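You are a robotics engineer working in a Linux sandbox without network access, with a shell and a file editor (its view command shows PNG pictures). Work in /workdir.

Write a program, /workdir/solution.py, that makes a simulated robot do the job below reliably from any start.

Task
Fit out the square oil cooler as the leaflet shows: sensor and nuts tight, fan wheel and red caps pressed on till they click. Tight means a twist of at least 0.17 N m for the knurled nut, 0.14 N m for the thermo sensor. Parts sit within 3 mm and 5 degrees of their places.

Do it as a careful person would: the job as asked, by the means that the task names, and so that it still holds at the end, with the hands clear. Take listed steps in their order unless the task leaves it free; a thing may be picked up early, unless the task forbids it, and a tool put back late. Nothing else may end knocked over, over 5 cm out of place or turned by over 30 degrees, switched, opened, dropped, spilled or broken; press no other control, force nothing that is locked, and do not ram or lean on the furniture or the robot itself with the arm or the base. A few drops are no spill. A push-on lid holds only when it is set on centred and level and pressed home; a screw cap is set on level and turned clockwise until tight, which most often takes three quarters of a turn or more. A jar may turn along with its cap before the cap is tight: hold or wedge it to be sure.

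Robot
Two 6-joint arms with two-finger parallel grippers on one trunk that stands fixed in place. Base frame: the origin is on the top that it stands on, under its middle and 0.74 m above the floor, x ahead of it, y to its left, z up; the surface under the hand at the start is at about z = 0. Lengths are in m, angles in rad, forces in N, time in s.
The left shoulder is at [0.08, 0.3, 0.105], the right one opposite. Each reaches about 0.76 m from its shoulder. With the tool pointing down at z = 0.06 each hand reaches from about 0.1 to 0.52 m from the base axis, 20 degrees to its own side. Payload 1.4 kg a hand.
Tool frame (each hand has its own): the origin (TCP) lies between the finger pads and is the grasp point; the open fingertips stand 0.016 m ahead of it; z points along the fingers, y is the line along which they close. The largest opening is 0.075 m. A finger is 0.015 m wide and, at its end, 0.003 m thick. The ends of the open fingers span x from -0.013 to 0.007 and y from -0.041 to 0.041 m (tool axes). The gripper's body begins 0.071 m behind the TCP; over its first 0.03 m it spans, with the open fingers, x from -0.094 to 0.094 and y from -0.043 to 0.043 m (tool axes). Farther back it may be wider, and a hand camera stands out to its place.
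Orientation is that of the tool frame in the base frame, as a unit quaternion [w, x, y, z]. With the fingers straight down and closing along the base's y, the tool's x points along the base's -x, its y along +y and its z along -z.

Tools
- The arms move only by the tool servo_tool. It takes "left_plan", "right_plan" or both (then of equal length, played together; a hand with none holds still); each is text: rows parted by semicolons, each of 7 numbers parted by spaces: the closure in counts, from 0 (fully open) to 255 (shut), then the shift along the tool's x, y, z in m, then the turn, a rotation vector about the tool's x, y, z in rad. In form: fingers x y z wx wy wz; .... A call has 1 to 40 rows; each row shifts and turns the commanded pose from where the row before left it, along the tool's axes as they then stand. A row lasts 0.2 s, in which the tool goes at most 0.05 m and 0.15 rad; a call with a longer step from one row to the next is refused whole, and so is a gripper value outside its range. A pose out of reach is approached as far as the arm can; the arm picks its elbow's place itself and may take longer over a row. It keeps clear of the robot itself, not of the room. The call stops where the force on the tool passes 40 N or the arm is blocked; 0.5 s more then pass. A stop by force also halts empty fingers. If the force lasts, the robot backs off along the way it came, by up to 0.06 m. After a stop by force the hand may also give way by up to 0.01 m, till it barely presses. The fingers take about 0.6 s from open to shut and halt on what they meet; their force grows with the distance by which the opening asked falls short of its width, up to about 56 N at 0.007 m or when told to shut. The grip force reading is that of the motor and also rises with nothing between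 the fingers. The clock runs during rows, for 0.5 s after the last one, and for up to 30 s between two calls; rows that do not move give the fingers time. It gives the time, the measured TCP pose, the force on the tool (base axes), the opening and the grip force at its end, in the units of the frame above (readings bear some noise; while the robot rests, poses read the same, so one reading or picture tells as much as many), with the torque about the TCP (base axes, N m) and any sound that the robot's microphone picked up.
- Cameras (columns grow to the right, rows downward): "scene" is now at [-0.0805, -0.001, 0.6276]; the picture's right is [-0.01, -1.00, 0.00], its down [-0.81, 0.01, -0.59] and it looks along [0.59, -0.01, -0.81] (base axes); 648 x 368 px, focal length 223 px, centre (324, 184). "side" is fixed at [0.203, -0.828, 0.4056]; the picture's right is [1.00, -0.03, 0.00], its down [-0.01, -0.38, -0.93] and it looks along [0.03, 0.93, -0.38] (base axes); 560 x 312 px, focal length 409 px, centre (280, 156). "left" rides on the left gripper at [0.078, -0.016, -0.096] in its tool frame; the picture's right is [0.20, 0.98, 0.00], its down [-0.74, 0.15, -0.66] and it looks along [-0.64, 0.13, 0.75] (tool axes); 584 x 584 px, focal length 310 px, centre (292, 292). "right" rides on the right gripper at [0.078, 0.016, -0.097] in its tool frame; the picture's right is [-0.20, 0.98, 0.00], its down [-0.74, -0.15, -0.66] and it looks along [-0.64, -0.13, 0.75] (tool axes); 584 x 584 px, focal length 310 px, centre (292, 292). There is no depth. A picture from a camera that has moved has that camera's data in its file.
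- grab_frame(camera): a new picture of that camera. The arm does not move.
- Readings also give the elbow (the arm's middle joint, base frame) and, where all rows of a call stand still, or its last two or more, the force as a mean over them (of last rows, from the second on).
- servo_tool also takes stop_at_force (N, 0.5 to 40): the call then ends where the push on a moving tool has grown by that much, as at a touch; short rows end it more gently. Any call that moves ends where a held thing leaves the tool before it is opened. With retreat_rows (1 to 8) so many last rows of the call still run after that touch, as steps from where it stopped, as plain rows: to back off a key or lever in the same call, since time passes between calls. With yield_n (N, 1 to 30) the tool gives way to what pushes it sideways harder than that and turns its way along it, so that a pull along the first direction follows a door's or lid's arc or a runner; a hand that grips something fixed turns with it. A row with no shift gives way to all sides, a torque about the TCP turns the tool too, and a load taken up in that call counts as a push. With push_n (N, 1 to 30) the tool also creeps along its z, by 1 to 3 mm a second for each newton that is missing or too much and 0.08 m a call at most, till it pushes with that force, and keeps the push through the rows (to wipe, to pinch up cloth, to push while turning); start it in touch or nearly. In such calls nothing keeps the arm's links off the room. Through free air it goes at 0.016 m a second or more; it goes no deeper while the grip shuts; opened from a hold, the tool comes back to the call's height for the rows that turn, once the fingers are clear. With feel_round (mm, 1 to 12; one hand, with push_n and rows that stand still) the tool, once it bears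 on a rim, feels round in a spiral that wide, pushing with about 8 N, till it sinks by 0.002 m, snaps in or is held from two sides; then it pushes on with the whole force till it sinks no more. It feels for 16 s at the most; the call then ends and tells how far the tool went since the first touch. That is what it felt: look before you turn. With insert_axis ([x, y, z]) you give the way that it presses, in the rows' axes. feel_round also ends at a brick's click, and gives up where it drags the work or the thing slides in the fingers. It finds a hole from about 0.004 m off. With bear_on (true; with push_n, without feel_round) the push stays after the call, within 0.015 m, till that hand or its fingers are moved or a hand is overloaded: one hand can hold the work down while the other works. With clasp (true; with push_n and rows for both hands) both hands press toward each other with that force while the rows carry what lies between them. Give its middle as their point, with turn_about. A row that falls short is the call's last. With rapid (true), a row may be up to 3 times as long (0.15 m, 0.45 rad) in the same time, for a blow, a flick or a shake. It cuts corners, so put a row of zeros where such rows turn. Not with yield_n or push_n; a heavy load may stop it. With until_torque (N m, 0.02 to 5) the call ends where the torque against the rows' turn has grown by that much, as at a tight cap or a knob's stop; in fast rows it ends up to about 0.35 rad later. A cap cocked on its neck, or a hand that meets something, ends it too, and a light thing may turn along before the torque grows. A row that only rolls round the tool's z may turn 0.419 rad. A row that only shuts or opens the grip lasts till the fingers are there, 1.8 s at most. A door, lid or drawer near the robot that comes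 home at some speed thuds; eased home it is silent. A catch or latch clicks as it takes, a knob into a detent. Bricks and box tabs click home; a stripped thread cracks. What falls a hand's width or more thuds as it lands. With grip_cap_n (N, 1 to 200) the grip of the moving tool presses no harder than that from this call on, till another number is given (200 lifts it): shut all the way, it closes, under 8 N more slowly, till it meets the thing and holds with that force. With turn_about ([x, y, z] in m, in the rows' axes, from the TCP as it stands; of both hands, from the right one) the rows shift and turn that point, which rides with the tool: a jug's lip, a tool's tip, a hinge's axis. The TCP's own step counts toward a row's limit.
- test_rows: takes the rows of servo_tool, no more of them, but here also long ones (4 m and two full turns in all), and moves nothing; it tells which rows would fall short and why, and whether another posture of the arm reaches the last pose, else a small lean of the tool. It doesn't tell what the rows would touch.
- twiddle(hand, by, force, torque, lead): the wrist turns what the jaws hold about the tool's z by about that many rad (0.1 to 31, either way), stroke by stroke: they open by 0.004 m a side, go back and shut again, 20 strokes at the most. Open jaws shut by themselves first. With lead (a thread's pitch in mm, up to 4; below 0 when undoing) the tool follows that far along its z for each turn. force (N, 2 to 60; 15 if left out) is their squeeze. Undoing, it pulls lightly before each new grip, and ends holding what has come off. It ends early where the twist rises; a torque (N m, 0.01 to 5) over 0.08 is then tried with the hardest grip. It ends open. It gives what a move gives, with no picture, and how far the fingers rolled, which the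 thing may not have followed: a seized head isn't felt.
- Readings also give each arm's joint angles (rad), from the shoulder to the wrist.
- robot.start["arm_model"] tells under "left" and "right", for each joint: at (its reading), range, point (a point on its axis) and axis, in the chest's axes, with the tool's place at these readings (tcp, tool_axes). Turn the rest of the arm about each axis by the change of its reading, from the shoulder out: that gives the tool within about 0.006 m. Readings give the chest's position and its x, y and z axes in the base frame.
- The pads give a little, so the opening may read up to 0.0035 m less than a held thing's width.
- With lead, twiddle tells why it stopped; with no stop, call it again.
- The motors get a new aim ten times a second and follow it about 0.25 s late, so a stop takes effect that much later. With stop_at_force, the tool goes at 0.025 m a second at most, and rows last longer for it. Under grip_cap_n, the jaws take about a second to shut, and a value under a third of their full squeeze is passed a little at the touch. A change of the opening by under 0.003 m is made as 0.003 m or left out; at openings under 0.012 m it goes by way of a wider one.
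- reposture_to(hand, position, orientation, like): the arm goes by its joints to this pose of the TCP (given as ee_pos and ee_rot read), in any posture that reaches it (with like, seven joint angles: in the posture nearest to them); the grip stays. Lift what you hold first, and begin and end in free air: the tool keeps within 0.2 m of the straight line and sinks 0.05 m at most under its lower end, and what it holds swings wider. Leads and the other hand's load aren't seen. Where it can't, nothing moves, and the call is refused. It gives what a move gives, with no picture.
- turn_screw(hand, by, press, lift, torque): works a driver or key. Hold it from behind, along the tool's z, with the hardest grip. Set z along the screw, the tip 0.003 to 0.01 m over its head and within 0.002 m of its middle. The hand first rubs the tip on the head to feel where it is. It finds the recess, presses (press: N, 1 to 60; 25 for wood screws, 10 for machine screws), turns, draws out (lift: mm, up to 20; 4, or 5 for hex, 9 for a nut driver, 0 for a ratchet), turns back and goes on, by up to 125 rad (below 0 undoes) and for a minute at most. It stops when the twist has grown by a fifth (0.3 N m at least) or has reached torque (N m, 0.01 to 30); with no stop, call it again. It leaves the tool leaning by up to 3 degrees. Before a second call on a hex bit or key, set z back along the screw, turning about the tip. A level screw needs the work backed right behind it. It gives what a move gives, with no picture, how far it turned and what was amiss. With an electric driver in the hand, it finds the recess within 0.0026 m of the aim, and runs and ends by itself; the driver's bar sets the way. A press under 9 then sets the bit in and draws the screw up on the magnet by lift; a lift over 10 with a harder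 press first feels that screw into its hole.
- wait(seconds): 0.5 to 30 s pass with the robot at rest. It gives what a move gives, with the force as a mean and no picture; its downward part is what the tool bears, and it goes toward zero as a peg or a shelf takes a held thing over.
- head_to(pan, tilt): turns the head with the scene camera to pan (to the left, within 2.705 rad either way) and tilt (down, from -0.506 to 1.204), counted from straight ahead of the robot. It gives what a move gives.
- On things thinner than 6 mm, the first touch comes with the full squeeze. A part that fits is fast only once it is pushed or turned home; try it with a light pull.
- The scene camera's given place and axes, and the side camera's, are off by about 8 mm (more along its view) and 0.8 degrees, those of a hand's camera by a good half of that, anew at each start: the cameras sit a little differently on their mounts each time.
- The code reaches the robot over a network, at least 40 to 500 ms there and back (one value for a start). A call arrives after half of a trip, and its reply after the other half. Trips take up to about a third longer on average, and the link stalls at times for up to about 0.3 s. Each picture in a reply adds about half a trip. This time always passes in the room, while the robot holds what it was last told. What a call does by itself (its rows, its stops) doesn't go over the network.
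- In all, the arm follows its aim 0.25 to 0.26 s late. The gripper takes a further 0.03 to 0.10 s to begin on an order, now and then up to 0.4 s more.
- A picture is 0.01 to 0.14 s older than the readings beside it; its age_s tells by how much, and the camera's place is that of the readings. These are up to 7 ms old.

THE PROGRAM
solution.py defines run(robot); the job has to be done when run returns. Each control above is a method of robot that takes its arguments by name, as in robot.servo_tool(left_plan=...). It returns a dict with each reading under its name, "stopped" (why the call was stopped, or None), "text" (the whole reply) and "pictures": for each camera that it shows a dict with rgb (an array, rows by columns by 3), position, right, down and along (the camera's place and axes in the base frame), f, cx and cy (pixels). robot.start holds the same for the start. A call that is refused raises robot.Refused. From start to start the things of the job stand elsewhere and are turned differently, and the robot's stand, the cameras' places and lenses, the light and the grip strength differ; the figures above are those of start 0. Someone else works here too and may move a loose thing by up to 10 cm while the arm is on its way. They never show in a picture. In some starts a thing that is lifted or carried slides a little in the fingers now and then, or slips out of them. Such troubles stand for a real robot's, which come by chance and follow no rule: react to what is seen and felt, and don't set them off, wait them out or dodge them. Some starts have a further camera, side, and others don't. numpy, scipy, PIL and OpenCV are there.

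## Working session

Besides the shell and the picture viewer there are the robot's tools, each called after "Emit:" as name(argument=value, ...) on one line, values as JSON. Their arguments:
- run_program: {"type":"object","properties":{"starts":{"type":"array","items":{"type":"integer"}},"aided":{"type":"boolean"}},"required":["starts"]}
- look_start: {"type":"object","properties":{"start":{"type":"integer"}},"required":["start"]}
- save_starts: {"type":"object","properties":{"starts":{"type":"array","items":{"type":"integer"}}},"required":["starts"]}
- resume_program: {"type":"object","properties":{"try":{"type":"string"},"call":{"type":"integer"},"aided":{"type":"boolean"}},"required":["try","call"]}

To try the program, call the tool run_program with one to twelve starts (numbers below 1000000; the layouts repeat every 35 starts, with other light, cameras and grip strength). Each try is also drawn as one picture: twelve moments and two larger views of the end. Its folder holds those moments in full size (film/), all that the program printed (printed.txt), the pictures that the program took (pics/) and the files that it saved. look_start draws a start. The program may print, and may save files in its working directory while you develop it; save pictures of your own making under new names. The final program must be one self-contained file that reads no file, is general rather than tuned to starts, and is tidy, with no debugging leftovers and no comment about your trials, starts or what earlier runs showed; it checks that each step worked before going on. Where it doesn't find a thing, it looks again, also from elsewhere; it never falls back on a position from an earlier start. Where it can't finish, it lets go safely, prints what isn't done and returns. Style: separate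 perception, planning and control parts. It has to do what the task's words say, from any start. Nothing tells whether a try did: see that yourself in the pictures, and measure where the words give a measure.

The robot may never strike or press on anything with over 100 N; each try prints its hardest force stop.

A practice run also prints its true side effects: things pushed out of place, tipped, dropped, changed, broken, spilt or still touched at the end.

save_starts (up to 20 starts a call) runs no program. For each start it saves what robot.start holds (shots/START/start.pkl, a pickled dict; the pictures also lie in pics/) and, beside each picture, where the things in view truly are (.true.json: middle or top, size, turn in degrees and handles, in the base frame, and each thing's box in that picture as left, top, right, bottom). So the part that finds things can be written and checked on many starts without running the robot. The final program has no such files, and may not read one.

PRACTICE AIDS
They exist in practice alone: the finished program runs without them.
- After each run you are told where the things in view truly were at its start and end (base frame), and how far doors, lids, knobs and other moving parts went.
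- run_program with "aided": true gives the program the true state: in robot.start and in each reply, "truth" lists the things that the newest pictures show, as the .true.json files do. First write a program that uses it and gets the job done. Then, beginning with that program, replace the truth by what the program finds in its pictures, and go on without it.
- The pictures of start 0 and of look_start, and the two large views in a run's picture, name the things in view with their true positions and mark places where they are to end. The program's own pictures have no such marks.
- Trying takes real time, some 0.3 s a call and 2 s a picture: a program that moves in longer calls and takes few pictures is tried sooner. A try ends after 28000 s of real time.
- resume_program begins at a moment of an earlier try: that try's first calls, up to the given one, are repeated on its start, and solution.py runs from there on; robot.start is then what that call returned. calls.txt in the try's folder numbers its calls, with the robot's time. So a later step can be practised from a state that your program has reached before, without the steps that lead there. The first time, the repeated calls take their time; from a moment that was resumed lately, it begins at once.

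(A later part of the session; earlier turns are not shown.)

```bash
cd /workdir && cat src/h_space.py src/i_grasps.py
```

```text
# ======================================================================================
# Planning: free room and ways through it
# ======================================================================================

PARKED = np.array([0.0, -0.4, 0.03, 1.3, 0.0, 0.0])    # where an arm waits while the other one works
LIFT = np.array([0, -1, 0, 0, 0, 0])
SLOPES = (0.0, 1.5)


class Setback(Exception):
    """A step that did not work out."""


def line_of(start, goal, step):
    count = int(np.ceil(np.abs(goal - start).max() / step + 1e-9))
    return np.linspace(start, goal, count + 1)[1:]


def drawn_back(tools, height, slope):
    """The tool raised; on a slope it also backs off against the way that it leans."""
    out = raised(tools, height)
    out[..., :2, 3] -= slope * max(height - 5 * MM, 0) * tools[..., :2, 2]
    return out


class Space:
    """The room that one arm has, at a given opening of its fingers."""

    def __init__(self, scene, hand, width=None, without=(), margin=2 * MM):
        self.hand, self.width, self.margin = hand, hand.width if width is None else width, margin
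        things = [thing for thing in scene.known() if thing not in without]
        self.floor = 0.0 if scene.cooler.known else COOLER.height
        self.load = [np.c_[apply(thing.local, thing.kind.balls[:, :3]), thing.kind.balls[:, 3]]
                     for thing in things if thing.parent is hand]
        bulks = [(np.eye(4), bulk) for bulk in ROBOT_STANDS]
        bulks += [(frame, bulk) for thing in things if thing.parent is not hand
                  for frame in [thing.frame()] for bulk in thing.kind.bulks]
        self.backs = np.array([inverse(frame @ pose(bulk.middle) @ turned(1, bulk.lean))[:3]
                               for frame, bulk in bulks], np.float32)
        self.halves = np.array([bulk.half for _, bulk in bulks], np.float32)
        self.roundings = np.array([bulk.rounding for _, bulk in bulks], np.float32)
        other, = (other for other in scene.hands.values() if other is not hand)
        self.other = robot_balls(other.side, other.frames_at(PARKED), other.width)

    def gaps(self, postures):
        """For each posture its distance from the table, the arms, end stops, refused postures and each obstacle."""
        if len(postures) > 60:
            return np.vstack([self.gaps(some) for some in np.array_split(postures, len(postures) // 60 + 1)])
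        true = self.hand.true_posture(postures)
        frames = link_frames(self.hand.side, np.where(np.isnan(true), postures, true))
        centres, radii = robot_balls(self.hand.side, frames, self.width, self.load)

        def to_balls(first, others, sizes):
            squares = (norm(centres[:, first:, None]) ** 2 + norm(others)[..., None, :] ** 2
                       - 2 * centres[:, first:] @ np.swapaxes(others, -1, -2))
            return (np.sqrt(np.abs(squares)) - sizes - radii[first:, None]).min((1, 2))

        x, y, z = (np.maximum(np.abs(centres.astype(np.float32) @ self.backs[:, i, :3].T + self.backs[:, i, 3])
                              - self.halves[:, i], 0) for i in range(3))
        beside = np.maximum(np.sqrt(x * x + y * y) - self.roundings, 0)
        return np.c_[(centres[..., 2] - radii)[:, 4:].min(1) - self.floor, to_balls(0, *self.other) - 20 * MM,
                     to_balls(12, centres[:, :4], radii[:4] - 10 * MM), 0.5 * (joint_room(true) - 0.01),
                     0.1 * (norm(postures[:, None] - np.reshape(self.hand.refused, (-1, 6))) - 0.15),
                     (np.sqrt(beside * beside + z * z) - radii[:, None].astype(np.float32))[:, 1:].min(1)]

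    def ways_out(self, posture):
        """Postures higher up, or farther back, than this one."""
        tool = self.hand.tool_at(posture)
        tools = [drawn_back(tool, height, slope) for height in mm(20, 50, 90, 140) for slope in SLOPES]
        postures = np.vstack([self.hand.posture_for(np.array(tools)), posture + np.outer((0.08, 0.18, 0.3, 0.45), LIFT)])
        return postures[np.isfinite(postures).all(1)]

    def route(self, start, goal):
        """Postures to pass on a way that keeps well clear, as far as its two ends allow."""
        ends = np.array([start, goal])
        end_gaps, end_places = self.gaps(ends), self.hand.tool_at(ends)[:, :3, 3]
        margins = np.full(end_gaps.shape[1], 20 * MM)
        margins[0] = 20 * MM if self.floor else 75 * MM

        def clear(postures, care):
            away = norm(self.hand.tool_at(postures)[:, None, :3, 3] - end_places)
            needs = (end_gaps - 1.5 * MM + 0.2 * care ** 2 * np.maximum(away - 10 * MM, 0)[..., None]).min(1)
            return (self.gaps(postures) > np.minimum(needs, care * margins)).all(1)

        chance = np.random.default_rng(0)
        stops = np.vstack([self.ways_out(end) for end in ends])
        for count, care in ((0, 1), (60, 1), (200, 0.7), (300, 0.4)):
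            extra = (start + chance.uniform(-0.2, 1.2, (count, 1)).clip(0, 1) * (goal - start)
                     + chance.uniform(0, 1, (count, 1)) * chance.normal(0.5 * LIFT, 0.35, (count, 6)))
            nodes = np.vstack([stops, extra]).clip(LOWEST + 0.08, HIGHEST - 0.06)
            nodes = np.vstack([ends, nodes[clear(nodes, care)]])
            way = shortest_way(nodes, lambda a, b: clear(line_of(a, b, 0.03), care).all())
            if way:
                return nodes[way]
        raise Setback("there is no free way for the arm")


def shortest_way(nodes, passable):
    """The way from the first posture to the second, trying only those legs that it would take."""
    lengths = norm((nodes[:, None] - nodes) * (1, 1, 1, 0.7, 0.5, 0.3))
    lengths += 0.05 + 0.05 * lengths ** 2
    tried = set()
    for _ in range(250):
        before = dijkstra(lengths, indices=1, return_predecessors=True)[1]
        if before[0] < 0:
            break
        way = [0]
        while way[-1] != 1:
            way.append(before[way[-1]])
        for a, b in set(zip(way, way[1:])) - tried:
            tried.add((a, b))
            if not passable(nodes[a], nodes[b]):
                lengths[a, b] = lengths[b, a] = 0
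        if lengths[way[:-1], way[1:]].all():
            return way
    return []


# ======================================================================================
# Planning: grips, seats and views
# ======================================================================================

PINCH = mm(-1.5, 0, 11)     # the middle of the fingertips, in the tool's frame
TIP = mm(3, 0, 16)          # where shut fingers that lean ahead touch first
HEADINGS = np.arange(36) * 10 * DEG
LEANS = np.r_[-40:45:5, 45:56:2] * DEG
HOVER = 20 * MM


def tool_over(point, heading, lean):
    """The tool with its fingertips at a point, leaning ahead from straight down."""
    return pose(point) @ turned(2, heading) @ turned(1, -lean) @ FINGERS_DOWN @ pose(-PINCH)


def heading_of(tool):
    return np.arctan2(-tool[0, 1], tool[1, 1])


@dataclass
class Hold:
    """How a kind of part is held: at what height, how wide it is there (mm), and how hard (N)."""
    height: float
    width: float
    force: float
    play: float = 16.0

    def __post_init__(self):
        self.height, self.width, self.opening = mm(self.height, self.width, self.width + self.play)

    def point(self, lean):
        return UP * (self.height + 1.5 * MM * abs(np.sin(2 * lean)))


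HOLDS = {SENSOR: Hold(14, 23.4, 30), CAP: Hold(9, 26, 28), SPACER: Hold(8, 20, 20), NUT: Hold(11, 24, 42),
         SHROUD: Hold(44, 4, 50, 21), MOTOR: Hold(19, 48, 40), WHEEL: Hold(20.5, 42, 50), GUARD: Hold(10.5, 37.2, 45)}


def grips(kind, lean):
    """The poses that the tool may take on a part, in the part's frame."""
    point = HOLDS[kind].point(lean) if abs(lean) < 100 * DEG else kind.middle
    if kind is SHROUD:
        walls = (np.arange(4)[:, None] * 90 + (-12, 0, 12)).reshape(-1, 1) * DEG
        return (turned(2, walls) @ tool_over(point + mm(68.4, 0, 0), np.array([90, -90]) * DEG, lean)).reshape(-1, 4, 4)
    return tool_over(point, HEADINGS, lean)


def ease(space, tools, heights, slope=0.0):
    """How well, from 0 to 1, the arm can take each pose of the tool at all these heights above it."""
    postures = space.hand.posture_for(np.array([drawn_back(tools, height, slope) for height in heights]))
    room = space.hand.room(postures).min(0) - 0.03
    out, able = np.zeros(room.shape), (room > 0) & (tools[..., 2, 2] < -0.4)
    if able.any():
        gaps = space.gaps(postures[:, able].reshape(-1, 6))
        gaps[:, 0] = np.where(gaps[:, 0] > 1 * MM, 1, -1)
        gaps[:, 1] -= 15 * MM
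        gap = gaps.min(1).reshape(len(heights), -1).min(0)
        slant = np.arccos(-tools[able][:, 2, 2].clip(-1, 1))
        elbow, roll = postures[0][able][:, [2, 5]].T
        out[able] = (np.sqrt(ramp(gap, space.margin, 16 * MM)) * ramp(room[able], -0.05, 0.09)
                     * ramp(elbow, -1.4, -0.9) * (1 - 0.12 * np.abs(roll)) / (1 + (slant / 0.7) ** 2))
    return out


PITCHES = {SENSOR: 1.5 * MM, NUT: 1.0 * MM}
PRESSED = (CAP, WHEEL)
ON_STUDS = (SPACER, NUT)


@dataclass(eq=False)
class Seat:
    """Where a part's foot ends up on its host, and how far above that (mm) it meets its guide
    and ceases to be led down."""
    kind: Kind
    host: object
    place: np.ndarray
    entry: float = 0.0
    stop: float = 0.0
    thing: Thing = None
    wound: float = 0.0
    done: bool = False

    def __post_init__(self):
        self.entry, self.stop = mm(self.entry, self.stop)

    def frame(self):
        return self.host.frame() @ pose(self.place)

    def offset(self, thing):
        return inverse(self.frame()) @ thing.frame()

    def holds(self, thing):
        offset = self.offset(thing)
        return (norm(offset[:2, 3]) < (6 if self.kind in ON_STUDS else 3) * MM and tilt_of(offset) < 6 * DEG
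                and -4 * MM < offset[2, 3] < self.stop + 3 * MM
                and (self.kind.folds != 4 or abs(wrap(yaw_of(offset), np.pi / 2)) < 2 * DEG))

    def receive(self, thing):
        height = self.stop * (self.kind is not SPACER)
        thing.put(self.host, upright(*self.place + UP * height, yaw_of(self.offset(thing))),
                  spread(*mm(0.6, 0.6, 0.4 + (self.kind in PRESSED)), 0.3 * DEG, 0.3 * DEG, 0.6 * MM / self.kind.radius))
        self.thing, self.wound, thing.fallen, thing.glimpsed = thing, 0.0, False, False

    def fasten(self):
        self.thing.local[2, 3], self.done = self.place[2], True


def leaflet_seats(scene):
    """The seats in the leaflet's order; within a step, those nearer to the robot first."""
    cooler, (shroud,), (motor,) = scene.cooler, scene.all(SHROUD), scene.all(MOTOR)
    steps = [[Seat(SENSOR, cooler, mm(*SENSOR_BOSS, 47.4), 8, 4.4)],
             [Seat(CAP, cooler, mm(*port, 51.5), 12.5, 2.5) for port in PORTS],
             [Seat(SPACER, cooler, mm(*corner, 45), 93, 14) for corner in CORNERS],
             [Seat(SHROUD, cooler, mm(0, 0, 57), 81)],
             [Seat(MOTOR, shroud, mm(0, 0, 4), 10)],
             [Seat(WHEEL, motor, mm(0, 0, 28), 12, 2)],
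             [Seat(GUARD, cooler, mm(0, 0, 117), 21)],
             [Seat(NUT, cooler, mm(*corner, 121), 17, 6) for corner in CORNERS]]
    seats = [seat for step in steps for seat in sorted(step, key=lambda seat: stretch(scene, seat))]
    for seat in seats:
        if seat.kind is SPACER and stretch(scene, seat) < 0.125:
            seat.stop = 45 * MM     # the arm's own foot is in the way lower down
    return seats


def stretch(scene, item):
    """How far a thing or seat is from the arm that stands nearest to the cooler."""
    base = min(BASES.values(), key=lambda base: norm(scene.cooler.place - base))
    return norm((item.frame()[:3, 3] - base)[:2])


@dataclass
class Move:
    """A way to take a part and set it somewhere."""
    score: float = 0.0
    hand: Hand = None
    grip: np.ndarray = None
    seat: Seat = None
    attitude: np.ndarray = None     # the part's pose on the seat


def best_move(moves):
    return max(moves, key=lambda move: move.score, default=Move())


class MovePlanner:
    """Plans a part's next move: onto its seat, or else to a spot from where it gets there better.

    An option is a hand, the grips that it can take on the part, and how good they are.
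    """

    def __init__(self, scene, thing, seat):
        self.scene, self.thing, self.seat = scene, thing, seat
        self.kind, self.hold = thing.kind, HOLDS[thing.kind]
        self.clear = max(self.kind.height - self.hold.height, self.kind.radius * thing.tipped) + 5 * MM

    def taking_ease(self, hand, tools):
        """One row for each slope on which the hand may come and go."""
        space = Space(self.scene, hand, self.hold.opening, [self.thing])
        return np.array([ease(space, tools, (0, self.clear, self.clear + HOVER), slope) * (1 - 0.1 * slope)
                         for slope in SLOPES])

    def options(self, frame):
        leans = LEANS if tilt_of(frame) < 30 * DEG else np.arange(-180, 180, 5) * DEG
        choice = np.array([grips(self.kind, lean) for lean in leans])
        for hand in self.scene.hands.values():
            scores = self.taking_ease(hand, frame @ choice).max(0) * ramp(np.abs((frame @ choice)[..., 2, 1]), 0.6, 0)
            if self.kind is SENSOR and leans is LEANS:
                scores *= 1 - 1.3 * np.abs(wrap(HEADINGS - 30 * DEG, 60 * DEG))
            keep = scores > 0
            if self.kind.folds != 4:
                keep &= scores == scores.max(1, keepdims=True)
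            if keep.any():
                yield hand, choice[keep], scores[keep]

    def setting(self, option, seat, attitudes, weights):
        hand, choice, scores = option
        space = Space(self.scene, hand, self.hold.width + 10 * MM, [self.thing])
        table = ease(space, seat.frame() @ attitudes @ choice[:, None], (seat.stop, seat.entry + HOVER))
        table = np.sqrt(table * scores[:, None]) * weights
        best = np.unravel_index(table.argmax(), table.shape)
        return Move(table[best], hand, choice[best[0]], seat, np.broadcast_to(attitudes, table.shape + (4, 4))[best])

    def seating(self, options):
        """The more the tool leans, the worse its camera judges depth and the more its wrist gives way."""
        square, moves = self.kind.folds == 4, []
        for option in options:
            slant = np.arccos(-option[1][:, None, 2, 2].clip(-1, 1)) / (0.7 if square else 0.4)
            moves.append(self.setting(option, self.seat, turned(2, HEADINGS[::9 if square else 1]), 1 / (1 + slant ** 4)))
        return best_move(moves)

    def spots(self, hand):
        """A few free spots on the bench, handy for this arm and for the one that fits the parts."""
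        scene, radius = self.scene, self.kind.radius
        spots = scene.free_spots(10 * MM, radius + 12 * MM, [self.thing])
        fitter = min(BASES.values(), key=lambda base: norm(scene.cooler.place - base))
        merit = ramp(scene.clearance(spots, [self.thing]) - radius, -20 * MM, 60 * MM)
        merit *= ramp(spots[:, 0], 0.06, 0.16)
        for base in (fitter, BASES[hand.side]):
            away = norm((spots - base)[:, :2])
            merit *= ramp(away, 0.12, 0.3) * ramp(away, 0.7, 0.38)
        for _ in range(8):
            if merit.any():
                yield spots[merit.argmax()]
                merit[norm(spots - spots[merit.argmax()]) < 45 * MM] = 0

    def resting(self, option, spot, tilts, height, weights=1.0):
        """Setting the part on the bench at one of these tilts, or so nearly that it drops the rest of the way."""
        spins = turned(2, np.arctan2(option[1][:, 0, 1], option[1][:, 1, 1]))[:, None]
        seat, moves = Seat(self.kind, self.scene.base, spot), []
        for tilt, off in itertools.product(tilts, np.array([0, 1, -1]) * min(10 * DEG, 3 * MM / self.kind.radius)):
            rest = pose(UP * (height + abs(off) * self.kind.radius)) @ turned(1, tilt + off) @ pose(-self.kind.middle)
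            moves.append(self.setting(option, seat, turned(2, HEADINGS) @ rest @ spins, weights * (0.7 if off else 1)))
        return best_move(moves)

    def standing(self, option):
        moves = []
        for spot in self.spots(option[0]):
            move = self.resting(option, spot, [0], self.kind.height / 2)
            if move.score:
                onward = self.seating(self.options(pose(spot))).score
                moves.append(replace(move, score=np.sqrt(move.score) * (onward + 0.01)))
                if min(move.score + 0.2, onward) > 0.6:
                    break
        return best_move(moves)

    def laying(self, option):
        """Laying the part on its side, so turned that it can then be stood up."""
        lying, moves = self.kind.rests[0], []
        righting = np.concatenate([grips(self.kind, lean * DEG)[::18] for lean in (-45, 55)])
        for spot in self.spots(option[0]):
            tools = (pose(spot) @ turned(2, HEADINGS) @ lying)[:, None] @ righting
            onward = np.max([self.taking_ease(hand, tools) for hand in self.scene.hands.values()], (0, 1, 3))
            moves += [self.resting(option, spot, [side * np.pi / 2], apply(lying, self.kind.middle)[2],
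                                   np.roll(onward, 9 - 9 * side) + 0.01) for side in (1, -1)]
        return best_move(moves)

    def plan(self, aside=False):
        thing = self.thing
        if isinstance(thing.parent, Hand):
            options = [(thing.parent, inverse(thing.local)[None], np.ones(1))]
        else:
            options = list(self.options(thing.frame()))
        move = Move() if aside else self.seating(options)
        if move.score < 0.5:
            other = best_move(map(self.standing, options))
            move = other if move.score <= 0.65 * other.score else move
        if not move.score and self.kind.rests and thing.fallen:
            move = best_move(map(self.laying, options))
        if not move.score:
            raise Setback(f"there is no way to move the {self.kind.name}")
        return move


@dataclass
class Swing:
    """The headings through which a hand can turn a screw part, and one to come and go at."""
    hand: Hand
    lean: float
    first: float
    last: float
    home: float


def plan_swing(scene, seat):
    hold, swings = HOLDS[seat.kind], []
    for hand, lean in itertools.product(scene.hands.values(), np.arange(0, 36, 5) * DEG):
        space = Space(scene, hand, hold.width + 10 * MM, [seat.thing])
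        tools = seat.frame() @ tool_over(hold.point(lean), HEADINGS, lean)
        free = ease(space, tools, (0, seat.stop)) > 0.12
        coming = ease(space, tools, (seat.stop + seat.kind.height - hold.height + HOVER,))
        for start in np.flatnonzero(free & ~np.roll(free, 1)):
            run = start + np.arange(np.argmin(np.roll(free, -start)))
            home = run[coming[run % 36].argmax()]
            if coming[home % 36] and len(run) > (7 if seat.kind.folds else 4):
                swings.append(Swing(hand, lean, *np.array([run[-1], start, home]) * 10 * DEG))
    if not swings:
        raise Setback(f"there is no room to turn the {seat.kind.name}")
    return max(swings, key=lambda swing: swing.first - swing.last - 1.5 * swing.lean)


def plan_press(scene, seat, chance):
    """How shut fingertips can bear on the middle of a part's top."""
    tools = np.concatenate([tool_over(UP * seat.kind.height, HEADINGS, lean) @ pose(PINCH - TIP)
                            for lean in np.arange(6, 37, 5) * DEG])
    moves = []
    for hand in scene.hands.values():
        scores = ease(Space(scene, hand, 0.0, [seat.thing]), seat.frame() @ tools, (0, seat.stop + HOVER))
        scores *= chance.uniform(0.93, 1, len(scores))
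        moves.append(Move(scores.max(), hand, tools[scores.argmax()], seat))
    if not best_move(moves).score:
        raise Setback(f"there is no room to press the {seat.kind.name}")
    return best_move(moves)


class Search:
    """Chooses views of the spots where a thing may be, and keeps track of what has been seen."""

    def __init__(self, scene, chance, thing=None):
        self.scene, self.chance = scene, chance
        self.spots = scene.free_spots(28 * MM, 8 * MM) + UP * 8 * MM
        if thing and thing.fallen:
            self.spots = np.vstack([self.spots, scene.spots_on_cooler(28 * MM, 53 * MM)])
        self.hope = ramp(np.min([norm(self.spots - base) for base in BASES.values()], 0), 0.9, 0.55)
        self.blur = norm(self.spots[:, None] - self.spots) <= (thing.kind.radius if thing else 0)
        if thing and thing.place.any():
            self.hope *= 0.01 + np.exp(-(norm((self.spots - thing.place)[:, :2]) / 0.11) ** 2)

    def sights(self, hand, tools):
        picture, fingers = self.scene.pictures[hand.side], gripper_blocks(hand.width)
        things = [(thing.kind.solids, thing.frame()) for thing in self.scene.known() if thing.kind.height > 50 * MM]
        for tool in tools:
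            camera = tool @ hand.camera.local
            points = apply(inverse(camera), self.spots)
            sight = (picture.contains(picture.project(points), 40) * ramp(norm(points), 0.52, 0.3)
                     * ~hidden(things + [(fingers, tool)], self.spots, camera[:3, 3]))
            yield (self.blur @ sight / self.blur.sum(1)) ** 2

    def next_view(self):
        views = []
        for hand in self.scene.hands.values():
            postures = self.chance.uniform((-1.7, -0.7, -0.8, 0.9, -0.4, -1.5), (1.7, 0.9, 0.6, 1.45, 0.4, 1.5), (600, 6))
            tools = hand.tool_at(postures)
            postures = postures[(np.abs(tools[:, 2, 3] - 0.21) < 0.045) & (tools[:, 2, 2] < -0.75)]
            postures = postures[Space(self.scene, hand).gaps(postures).min(1) > 35 * MM][:50]
            views += [(sight @ self.hope / (1 + 0.1 * norm(posture - hand.posture)), hand, posture)
                      for posture, sight in zip(postures, self.sights(hand, hand.tool_at(postures)))]
        if not views:
            raise Setback("there is no room to look about")
        return max(views, key=lambda view: view[0])[1:]

    def note_view(self, hand):
        self.hope *= 1 - 0.9 * next(self.sights(hand, [hand.frame()]))
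```

```bash
cd /workdir && cat src/j_control.py
```

```text
# ======================================================================================
# Control
# ======================================================================================

def between(start, goal, share):
    twist = to_twist(inverse(start) @ goal)
    return start @ from_twist(twist * share)


class Arm:
    """Moves one arm. Poses are true ones, postures are joint readings. Rows are queued, then played."""
    FRICTION = mm(4, 8, 8, 6.5, 5.5, 5.5)    # by how much a joint trails its command
    STIFFNESS = np.array([80, 80, 80, 10, 10, 10])    # of the joints, N m per rad
    FULL_WIDTH = 75 * MM

    def __init__(self, robot, scene, side):
        self.robot, self.scene, self.side, self.hand = robot, scene, side, scene.hands[side]
        self.closure, self.rows, self.clicked = 0, [], False
        self.forget_aim()

    @property
    def load(self):
        return next((thing for thing in self.scene.things if thing.parent is self.hand), None)

    def forget_aim(self):
        self.aim, self.wanted, self.lead = self.hand.read_pose, self.hand.posture, np.zeros(6)

    def trim(self, gain):
        """In free air: takes what the arm is off its aim into the next commands."""
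        self.aim = between(self.aim, tool_pose(self.side, self.hand.posture + self.lead), gain)

    def lag(self):
        return self.hand.frame()[:3, 3] - self.hand.tool_at(self.wanted)[:3, 3]

    def queue_postures(self, postures, pace=1):
        for wanted in postures:
            self.lead = np.clip(self.lead + 2 * (wanted - self.wanted), -self.FRICTION, self.FRICTION)
            aim = tool_pose(self.side, np.clip(wanted + self.lead, LOWEST + 0.01, HIGHEST - 0.01))
            whole = to_twist(inverse(self.aim) @ aim) / pace
            count = int(max(norm(whole[:3]) / 0.048, norm(whole[3:]) / 0.145)) + 1
            aims = [between(self.aim, aim, share) for share in np.linspace(0, 1, count + 1)]
            self.rows += [(self.closure, to_twist(inverse(a) @ b)) for a, b in zip(aims, aims[1:])]
            self.aim, self.wanted = aim, wanted

    def queue_poses(self, tools, pace=1):
        self.queue_postures(self.posture_for(tools), pace)

    def queue_opening(self, width):
        self.closure = int(np.clip(round(255 * (1 - width / self.FULL_WIDTH)), 0, 255))
        self.rows.append((self.closure, np.zeros(6)))

    def play(self, **options):
        """Plays the queued rows. Returns the last reply, or raises where the load has slipped out."""
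        rows, self.rows = self.rows, []
        if any(norm(twist[:3]) > 0.049 or norm(twist[3:]) > 0.148 for _, twist in rows):
            options["rapid"] = True
        for first in range(0, len(rows), 40):
            plan = "; ".join(f"{closure} " + " ".join(f"{value:.6f}" for value in twist)
                             for closure, twist in rows[first:first + 40])
            try:
                reply = self.robot.servo_tool(**{f"{self.side}_plan": plan}, **options)
            except self.robot.Refused as refusal:
                for _, twist in reversed(rows[first:]):
                    self.aim = self.aim @ inverse(from_twist(twist))
                self.wanted = self.hand.posture
                raise Setback(f"a move was refused ({refusal})") from refusal
            self.scene.note(reply)
            self.clicked |= "snap" in reply["text"] or "click" in reply["text"]
            if reply["stopped"] or "out of reach" in reply["text"]:
                self.forget_aim()
                break
        load = self.load
        if load and self.hand.width < max(HOLDS[load.kind].width - 8 * MM, 1.2 * MM):
            self.scene.note_fall(load)
            raise Setback(f"the {load.kind.name} slipped out of the fingers")
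        if "out of reach" in reply["text"]:
            self.hand.refused.append(self.hand.posture)
            raise Setback("the arm would go no farther")
        return reply

    def posture_for(self, tools):
        postures = self.hand.posture_for(np.array(tools))
        if np.min(joint_room(postures)) < -0.03:
            raise Setback("a pose is out of the arm's reach")
        return postures

    def travel(self, goal):
        """Goes to a posture by a free way, starting and ending gently."""
        width = max(self.hand.width, self.FULL_WIDTH * (1 - self.closure / 255))
        way = Space(self.scene, self.hand, width).route(self.hand.posture, goal)
        self.trim(0.7)
        for start, end in zip(way, way[1:]):
            tools = self.hand.tool_at(np.linspace(start, end, 9))
            steps = np.array([to_twist(inverse(a) @ b) for a, b in zip(tools, tools[1:])])
            count = int(8 * max(norm(steps[:, :3]).max() / 0.031, norm(steps[:, 3:]).max() / 0.095)) + 2
            shares = np.arange(1, count + 1)[:, None] / count
            self.queue_postures(start + shares ** 2 * (3 - 2 * shares) * (end - start))
        self.play()
        if norm(self.hand.frame()[:3, 3] - self.hand.tool_at(goal)[:3, 3]) > 20 * MM:
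            raise Setback("the arm was held up on its way")

    def glide(self, goal, step=8 * MM, gain=0.6):
        """Goes to a pose in a straight line, by about one step a row. In touch, give no gain."""
        start = self.hand.tool_at(self.wanted)
        twist = to_twist(inverse(start) @ goal)
        count = int(max(norm(twist[:3]), 0.1 * norm(twist[3:])) / step) + 1
        self.trim(gain)
        self.queue_poses([between(start, goal, (row + 1) / count) for row in range(count)])
        return self.play()

    def close_in(self, goal, step):
        """Glides to a pose in free air, and again where friction leaves the arm short of it."""
        for _ in range(4):
            self.glide(goal, step)
            if norm(self.lag()) < 2 * MM:
                break

    def slack(self, pull):
        """How far the tool follows a light pull to and fro."""
        start, ends = self.hand.tool_at(self.wanted), []
        for side in (1, -1):
            self.glide(shifted(start, side * pull), 10 * MM, 0)
            ends.append(apply(self.hand.frame(), PINCH))
        self.queue_poses([start])
        return (ends[0] - ends[1]) @ unit(pull)

    def rise(self, height, gain, slope=0.0):
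        start = self.hand.tool_at(self.wanted)
        self.trim(gain)
        self.queue_poses([drawn_back(start, level, slope) for level in line_of(0, height, 10 * MM)])
        self.play()

    def bear_down(self, posture, force):
        """Presses the fingertips down, by aiming each soft joint as far past the posture as it will yield."""
        frames = link_frames(self.side, posture)
        levers = [np.cross(frame[:3, axis], apply(frames[-1], TIP) - frame[:3, 3])[2]
                  for frame, axis in zip(frames, AXES)]
        self.queue_postures(line_of(self.wanted, posture - force * np.array(levers) / self.STIFFNESS, 0.015))
        return self.play()

    def open(self, width):
        self.queue_opening(width)
        self.play()

    def shut(self, force):
        self.queue_opening(0)
        self.play(grip_cap_n=force)

    def withdraw(self):
        """Rises straight up, as far as it takes to be in free air."""
        if not self.load:
            self.open(max(self.hand.width, 36 * MM))
        heights = np.arange(12) * 10 * MM
        postures = self.hand.posture_for(np.array([raised(self.hand.frame(), height) for height in heights]))
        able = np.cumprod(self.hand.room(postures) > 0).sum()
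        if able:
            height = heights[Space(self.scene, self.hand).gaps(postures[:able]).min(1).clip(max=15 * MM).argmax()]
            if height:
                self.glide(raised(self.hand.frame(), height), 10 * MM, 0)
```

```bash
cd /workdir && cat src/k_job.py
```

```text
# ======================================================================================
# The job
# ======================================================================================

class Job:
    def __init__(self, robot):
        self.robot, self.scene = robot, Scene(robot)
        self.arms = {hand: Arm(robot, self.scene, side) for side, hand in self.scene.hands.items()}
        self.chance = np.random.default_rng(0)
        self.seats, self.setbacks = [], 0

    # ---- looking ----

    def use(self, hand):
        """The arm of a hand, with the other one out of its way."""
        for other, arm in self.arms.items():
            if other is not hand and norm(other.posture - PARKED) > 0.15:
                arm.travel(PARKED)
        return self.arms.get(hand)

    def survey(self):
        scene = self.scene
        view = scene.look("scene")
        for pan in (0.4, 0.0, 0.8, -0.3):
            if find_room(view):
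                break
            scene.note(self.robot.head_to(pan=pan, tilt=0.9))
            view = scene.look("scene")
        if not find_room(view):
            raise Setback("the bench and its leaflets are not to be seen")
        discover(view)
        for side in BASES:
            view = scene.look(side)
            view.review(1.0)
            discover(view)
        self.use(None)
        discover(scene.look("scene"))
        self.find([scene.cooler])
        parts = [thing for thing in scene.things if thing.kind in PARTS]
        self.search(parts, len(parts), 10, Search(scene, self.chance))
        self.seats = leaflet_seats(scene)
        return True

    def search(self, things, count, looks, search):
        for _ in range(looks):
            if sum(thing.known for thing in things) >= count:
                break
            hand, posture = search.next_view()
            self.use(hand).travel(posture)
            view = self.scene.look(hand.side)
            view.review(1.0)
            discover(view)
            search.note_view(hand)

    def find(self, things):
        """The handiest of some like things, searched for if need be."""
        if not any(thing.known for thing in things):
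            if things[0].kind.radius > 20 * MM:
                discover(self.scene.look("scene"))
            self.search(things, 1, 12, Search(self.scene, self.chance, things[0]))
        if not any(thing.known for thing in things):
            if things[0] is not self.scene.cooler:
                self.scene.note_fall(things[0])
            raise Setback(f"the {things[0].kind.name} is not to be found")
        return min(things, key=lambda thing: (not thing.known, stretch(self.scene, thing)))

    def look_at_part(self, arm, thing):
        view = self.scene.look(arm.side)
        there = thing.known = not thing.glimpsed and view.locate(thing)
        view.review(0.26, [thing])
        discover(view)
        if not there:
            raise Setback(f"the {thing.kind.name} does not lie as it seemed to")

    def look_at_work(self, arm):
        """Locates the cooler and the large parts on it."""
        scene, view = self.scene, self.scene.look(arm.side)
        parts = [seat.thing for seat in self.seats if seat.done and seat.kind in (SHROUD, MOTOR, GUARD)]
        for thing in [scene.cooler] + parts:
            thing.loosen(spread(0.25 * MM, 0.25 * MM, 0, 0, 0, 0.1 * DEG))
        found = [view.locate(scene.cooler, least=View.FAINT if parts else View.SOME)]
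        found += [view.locate(part, np.zeros((6, 6)), View.FAINT) for part in parts]
        if not any(found):
            scene.cooler.known = False
            raise Setback("the oil cooler is not where it was")
        if not found[0]:
            view.locate(scene.cooler, np.zeros((6, 6)), share=0)    # a single stud may be all that shows
        return view

    def look_at_load(self, arm, seat):
        thing = arm.load
        if seat.entry:
            view = self.look_at_work(arm)
        else:
            view = self.scene.look(arm.side)
            view.review(0.35)
            discover(view)
        pinch = upright(*apply(arm.hand.frame(), PINCH), heading_of(arm.hand.frame()))
        slide = adjoint(inverse(thing.frame()) @ pinch)
        thing.loosen(slide @ spread(*mm(0.3, 0.3, 0.4), *[0.4 * DEG] * 3) @ slide.T)
        leeway = slide @ spread(*mm(1.2, 0.8, 2.5), *np.array([2, 6, 6]) * DEG) @ slide.T
        if not view.locate(thing, leeway, View.FAINT) and seat.entry:
            raise Setback(f"the {thing.kind.name} is not to be seen in the fingers")

    # ---- taking and setting down ----

    def take(self, thing, seat):
        planner = MovePlanner(self.scene, thing, seat)
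        move, hold, clear = planner.plan(), planner.hold, planner.clear
        arm = self.use(move.hand)

        def tool(height):
            return drawn_back(thing.frame() @ move.grip, height, SLOPES[way])

        way = planner.taking_ease(move.hand, thing.frame() @ move.grip[None]).argmax()
        arm.queue_opening(hold.opening)
        arm.travel(arm.posture_for(tool(clear + HOVER)))
        self.look_at_part(arm, thing)
        if not planner.taking_ease(move.hand, tool(0)[None])[way].all():
            raise Setback(f"the {thing.kind.name} needs another grip")
        arm.glide(tool(clear + 3 * MM), 6 * MM)
        self.look_at_part(arm, thing)
        arm.glide(tool(4.5 * MM), 5 * MM)
        arm.close_in(tool(0.7 * MM), 2 * MM)
        if norm(arm.lag()) < 5 * MM:
            arm.shut(hold.force)
        if abs(move.hand.width - hold.width) > 4.5 * MM:
            arm.open(hold.opening)
            arm.rise(clear + HOVER, 0, SLOPES[way])
            raise Setback(f"the fingers did not get hold of the {thing.kind.name}")
        perched = thing.middle[2] > 40 * MM
        thing.pass_to(move.hand)
        nudge = adjoint(inverse(thing.local) @ pose(PINCH))
        turn = 3 * DEG * bool(thing.kind.folds or thing.tipped)
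        thing.loosen(nudge @ spread(*mm(0.8, 1.5, 0.8), 1 * DEG + turn * thing.tipped, 1 * DEG, turn) @ nudge.T)
        arm.rise(clear + HOVER, 0, SLOPES[way] * (not perched))
        if perched:
            arm.withdraw()

    def set_down(self, move):
        arm, seat = self.arms[move.hand], move.seat
        thing = arm.load

        def tool(height):
            return raised(seat.frame() @ move.attitude, height) @ inverse(thing.local)

        arm.travel(arm.posture_for(tool(seat.entry + HOVER)))
        self.look_at_load(arm, seat)
        if seat.entry:
            arm.clicked = False
            self.enter(arm, seat, tool)
            self.leave_on_seat(arm, seat, tool)
        else:
            self.leave_on_bench(arm, seat, tool)

    def leave_on_bench(self, arm, spot, tool):
        thing, hold = arm.load, HOLDS[spot.kind]
        if self.scene.clearance(spot.place) < thing.kind.radius + 3 * MM:
            raise Setback("the spot on the bench is not free")
        arm.glide(tool(5 * MM), 5 * MM)
        arm.glide(tool(-2.5 * MM), 3 * MM)
        height = arm.lag()[2] - 2.5 * MM
        if height > 6 * MM:
            raise Setback(f"the {thing.kind.name} does not reach the bench")
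        arm.glide(tool(height), 8 * MM, 0)
        if thing.tipped:
            rest = upright(*thing.middle[:2], 0, np.arctan2(*thing.frame()[1::-1, 2])) @ thing.kind.rests[0]
        else:
            rest = upright(*thing.place[:2], 0, yaw_of(thing.frame()))
        thing.put(self.scene.base, rest, np.zeros((6, 6)))
        thing.loosen(thing.drift(4 * MM, 3 * DEG))
        thing.fallen = thing.tipped
        arm.open(hold.width + 10 * MM)
        arm.rise(max(thing.kind.height - hold.height, thing.kind.radius * thing.tipped) + 15 * MM, 0.7)
        self.look_at_part(arm, thing)

    def enter(self, arm, seat, tool):
        """Leads the held part down its guide. Where it catches at the top, wiggles it, then aims anew."""
        thing, length, axes = arm.load, seat.entry - seat.stop, turned(2, heading_of(tool(0)))

        def below(height):
            offset = seat.offset(thing)[:3, 3]
            return offset[2] < height and norm(offset[:2]) < 4 * MM

        def threaded():
            return seat.kind not in ON_STUDS or arm.slack(9 * MM * axes[:3, 0]) < 5.5 * MM

        arm.glide(tool(seat.entry + 10 * MM), 4 * MM)
        for nudge in apply(axes, mm((0, 0, 0), (-1.2, 0, 0), (1, 0, 0), (-2.6, 0, 0), (-0.5, 1.4, 0),
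                                    (-0.5, -1.4, 0), (2.4, 0, 0))):
            arm.glide(shifted(tool(seat.entry + 5 * MM), nudge), 1.7 * MM)
            self.look_at_load(arm, seat)
            arm.glide(shifted(tool(seat.entry + 2 * MM), nudge), 1.2 * MM)
            arm.glide(shifted(tool(seat.entry - 6.5 * MM), nudge), 1.4 * MM, 0.5)
            if not below(seat.entry - min(7 * MM, length) / 2):
                arm.queue_poses([shifted(tool(seat.entry - 6.5 * MM), nudge + wiggle)
                                 for wiggle in [*ring(0.7, 0, 6), *ring(1.3, 0, 10), 0]])
                arm.play()
            if below(seat.entry - min(7 * MM, length) / 2) and threaded():
                arm.glide(tool(seat.stop - 2.5 * MM), 5 * MM, 0)
                if below(seat.stop + 1 * MM + 0.28 * length):
                    return
            arm.glide(tool(seat.entry + 10 * MM), 6 * MM, 0)
        raise Setback(f"the {thing.kind.name} does not go on")

    def leave_on_seat(self, arm, seat, tool):
        """Lets go and draws back. A part that needs no fastening is checked at once."""
        kind, height = seat.kind, seat.offset(arm.load)[2, 3]
        arm.glide(tool(height), 8 * MM, 0)
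        seat.receive(arm.load)
        arm.open(HOLDS[kind].width + 10 * MM)
        arm.rise(max(seat.entry - height, kind.height) - HOLDS[kind].height + 15 * MM, 0.7)
        if kind in PRESSED and arm.clicked:
            seat.fasten()
        elif kind is SPACER:
            self.watch_slide(arm, seat)
        elif kind not in PRESSED and kind not in PITCHES:
            self.inspect(arm, seat)
            seat.done = True

    def look_at_seat(self, arm, seat):
        leeway = spread(*mm(1, 1, 5), 2 * DEG, 2 * DEG, 20 * DEG)
        if seat.kind not in ON_STUDS and seat.kind not in PITCHES:
            leeway = spread(*mm(2, 2, 6), 4 * DEG, 4 * DEG, 10 * DEG)
        return self.look_at_work(arm).locate(seat.thing, leeway, View.FAINT)

    def watch_slide(self, arm, seat):
        """A spacer slides down the last of its stud by itself, at times slowly."""
        for _ in range(4):
            if not self.look_at_seat(arm, seat) or seat.offset(seat.thing)[2, 3] < 3 * MM:
                break
            self.scene.note(self.robot.wait(seconds=4))
        seat.receive(seat.thing)
        seat.done = True

    def inspect(self, arm, seat):
        """A part that is not seen on its seat counts as fallen."""
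        seen = self.look_at_seat(arm, seat)
        if not (seen and seat.holds(seat.thing)):
            self.unseat(seat, seen)

    def unseat(self, seat, seen):
        self.scene.note_fall(seat.thing)
        seat.thing.known, seat.thing = seen, None
        raise Setback(f"the {seat.kind.name} is not home")

    # ---- pressing ----

    def press(self, seat):
        """Presses on a part with shut fingers, ever harder, until it clicks."""
        move = plan_press(self.scene, seat, self.chance)
        arm = self.use(move.hand)

        def tool(height):
            return raised(seat.frame() @ move.grip, seat.stop + height)

        arm.queue_opening(0)
        arm.travel(arm.posture_for(tool(HOVER)))
        arm.glide(tool(10 * MM), 4 * MM)
        self.inspect(arm, seat)
        arm.clicked = False
        arm.glide(tool(3 * MM), 2 * MM)
        arm.glide(tool(-2 * MM), 2 * MM)
        touch = arm.wanted
        for force in (9, 15, 21, 26, 30, 33):
            if arm.bear_down(touch, force)["stopped"] or arm.clicked:
                break
        arm.bear_down(touch, 0)
        arm.glide(tool(HOVER), 8 * MM, 0)
        if not arm.clicked:
            raise Setback(f"the {seat.kind.name} does not click")
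        seat.fasten()

    # ---- screwing ----

    def tighten(self, seat):
        """Turns a part down its thread stroke by stroke, until it withstands a slow, firm twist."""
        thing, hold, swing = seat.thing, HOLDS[seat.kind], plan_swing(self.scene, seat)
        arm, pitch, opening = self.use(swing.hand), PITCHES[seat.kind], hold.width + 10 * MM
        clear = seat.kind.height - hold.height + HOVER

        def tool(heading, above=0.0):
            height = np.clip(seat.offset(thing)[2, 3], 0, seat.stop) + above
            return seat.frame() @ tool_over(hold.point(swing.lean) + UP * height, heading, swing.lean)

        def heading():
            middle = (swing.first + swing.last) / 2
            return middle + yaw_of(swing.hand.frame() @ inverse(tool(middle)))

        def regrip(force):
            start = swing.first
            if seat.kind.folds:
                start -= (start - yaw_of(seat.offset(thing)) - 30 * DEG) % (60 * DEG)
            arm.queue_poses(tool(line_of(heading(), start, 0.3), 1 * MM), 3)
            arm.queue_poses([tool(start)])
            arm.shut(force)
            if swing.hand.width < hold.width - 5 * MM:
                if not (seen or seat.wound):
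                    self.unseat(seat, False)
                raise Setback(f"the fingers missed the {seat.kind.name}")

        def stroke(headings, torque):
            start = heading()
            arm.queue_poses(tool(headings, -2 * MM), 3)
            stopped = arm.play(until_torque=torque)["stopped"] or ""
            angle = heading() - start
            seat.wound -= angle
            height = max(0, seat.offset(thing)[2, 3] + pitch * angle / (2 * np.pi))
            thing.local = upright(*seat.place + UP * height, heading() - 30 * DEG)
            thing.loosen(spread(0, 0, 0.3 * MM, 0, 0, 5 * DEG))
            arm.queue_opening(opening)
            return stopped

        def run_down():
            """Briskly while the thread is sure to run free, then gently."""
            start = heading()
            free = np.clip(start + seat.wound - length + 0.9, swing.last, start)
            return stroke(np.r_[line_of(start, free, 0.24), line_of(free, swing.last, 0.09)], 0.22)

        arm.queue_opening(opening)
        arm.travel(arm.posture_for(tool(swing.home, clear)))
        seen = self.look_at_seat(arm, seat)
        arm.glide(tool(swing.home, clear - 10 * MM), 5 * MM)
        arm.glide(tool(swing.home, 1 * MM), 5 * MM)
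        arm.trim(0.6)
        length, tight = 2 * np.pi * seat.stop / pitch, False
        strokes = int((max(length - seat.wound, 0) + 6) / (swing.first - swing.last - 0.4)) + 3
        while strokes and not tight:
            regrip(25)
            strokes -= 1
            if run_down() or not strokes:
                arm.play()
                self.look_at_seat(arm, seat)
                arm.trim(1)
                regrip(45)
                tight = "torque" in stroke(line_of(heading(), heading() - 0.5, 0.025), 0.33)
                arm.play()
                arm.trim(1)
        arm.queue_poses(tool(line_of(heading(), swing.home, 0.14), 1 * MM))
        arm.glide(tool(swing.home, clear), 8 * MM, 0)
        seat.done = self.look_at_seat(arm, seat) and seat.offset(thing)[2, 3] < 2.5 * MM and tight
        if not seat.done:
            raise Setback(f"the {seat.kind.name} is not tight")

    # ---- the whole ----

    def advance(self, seat):
        """Does the next thing that a seat needs, and says whether it is done."""
        scene = self.scene
        self.find([scene.cooler])
        held = [arm.load for arm in self.arms.values() if arm.load]
        if held:
            self.set_down(MovePlanner(scene, held[0], seat).plan(aside=self.setbacks >= 2))
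        elif seat.thing and seat.kind in PITCHES:
            self.tighten(seat)
        elif seat.thing and seat.kind in PRESSED:
            self.press(seat)
        elif seat.thing:
            seat.done = True
        else:
            loose = scene.loose(seat.kind)
            thing = self.find([thing for thing in loose if thing.fallen] or loose)
            if seat.holds(thing):
                seat.receive(thing)
            else:
                self.take(thing, seat)
        return seat.done

    def clear_away(self):
        """Sets down what is still held, and takes the hands away."""
        for arm in self.arms.values():
            if arm.load:
                seat = next(seat for seat in self.seats if not seat.done)
                self.set_down(MovePlanner(self.scene, arm.load, seat).plan(aside=True))
        self.use(None)
        return True

    def persist(self, step, *arguments):
        """Repeats a step until it says that it is done, drawing the hands back after each setback."""
        self.setbacks = min(self.setbacks, 1)
        for _ in range(40):
            try:
                for arm in self.arms.values():
                    if self.setbacks:
                        arm.withdraw()
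                done, self.setbacks = step(*arguments), 0
                if done:
                    return True
            except Setback as setback:
                print(f"Setback: {setback}.")
                self.setbacks += 1
                if self.setbacks > 6:
                    break
        return False


def run(robot):
    job = Job(robot)
    if job.persist(job.survey) and all(job.persist(job.advance, seat) for seat in job.seats):
        print("The oil cooler is fitted out.")
    else:
        print("Not fitted:", ", ".join(seat.kind.name for seat in job.seats if not seat.done) or "all parts")
    if not job.persist(job.clear_away):
        print("The hands are not clear.")
```

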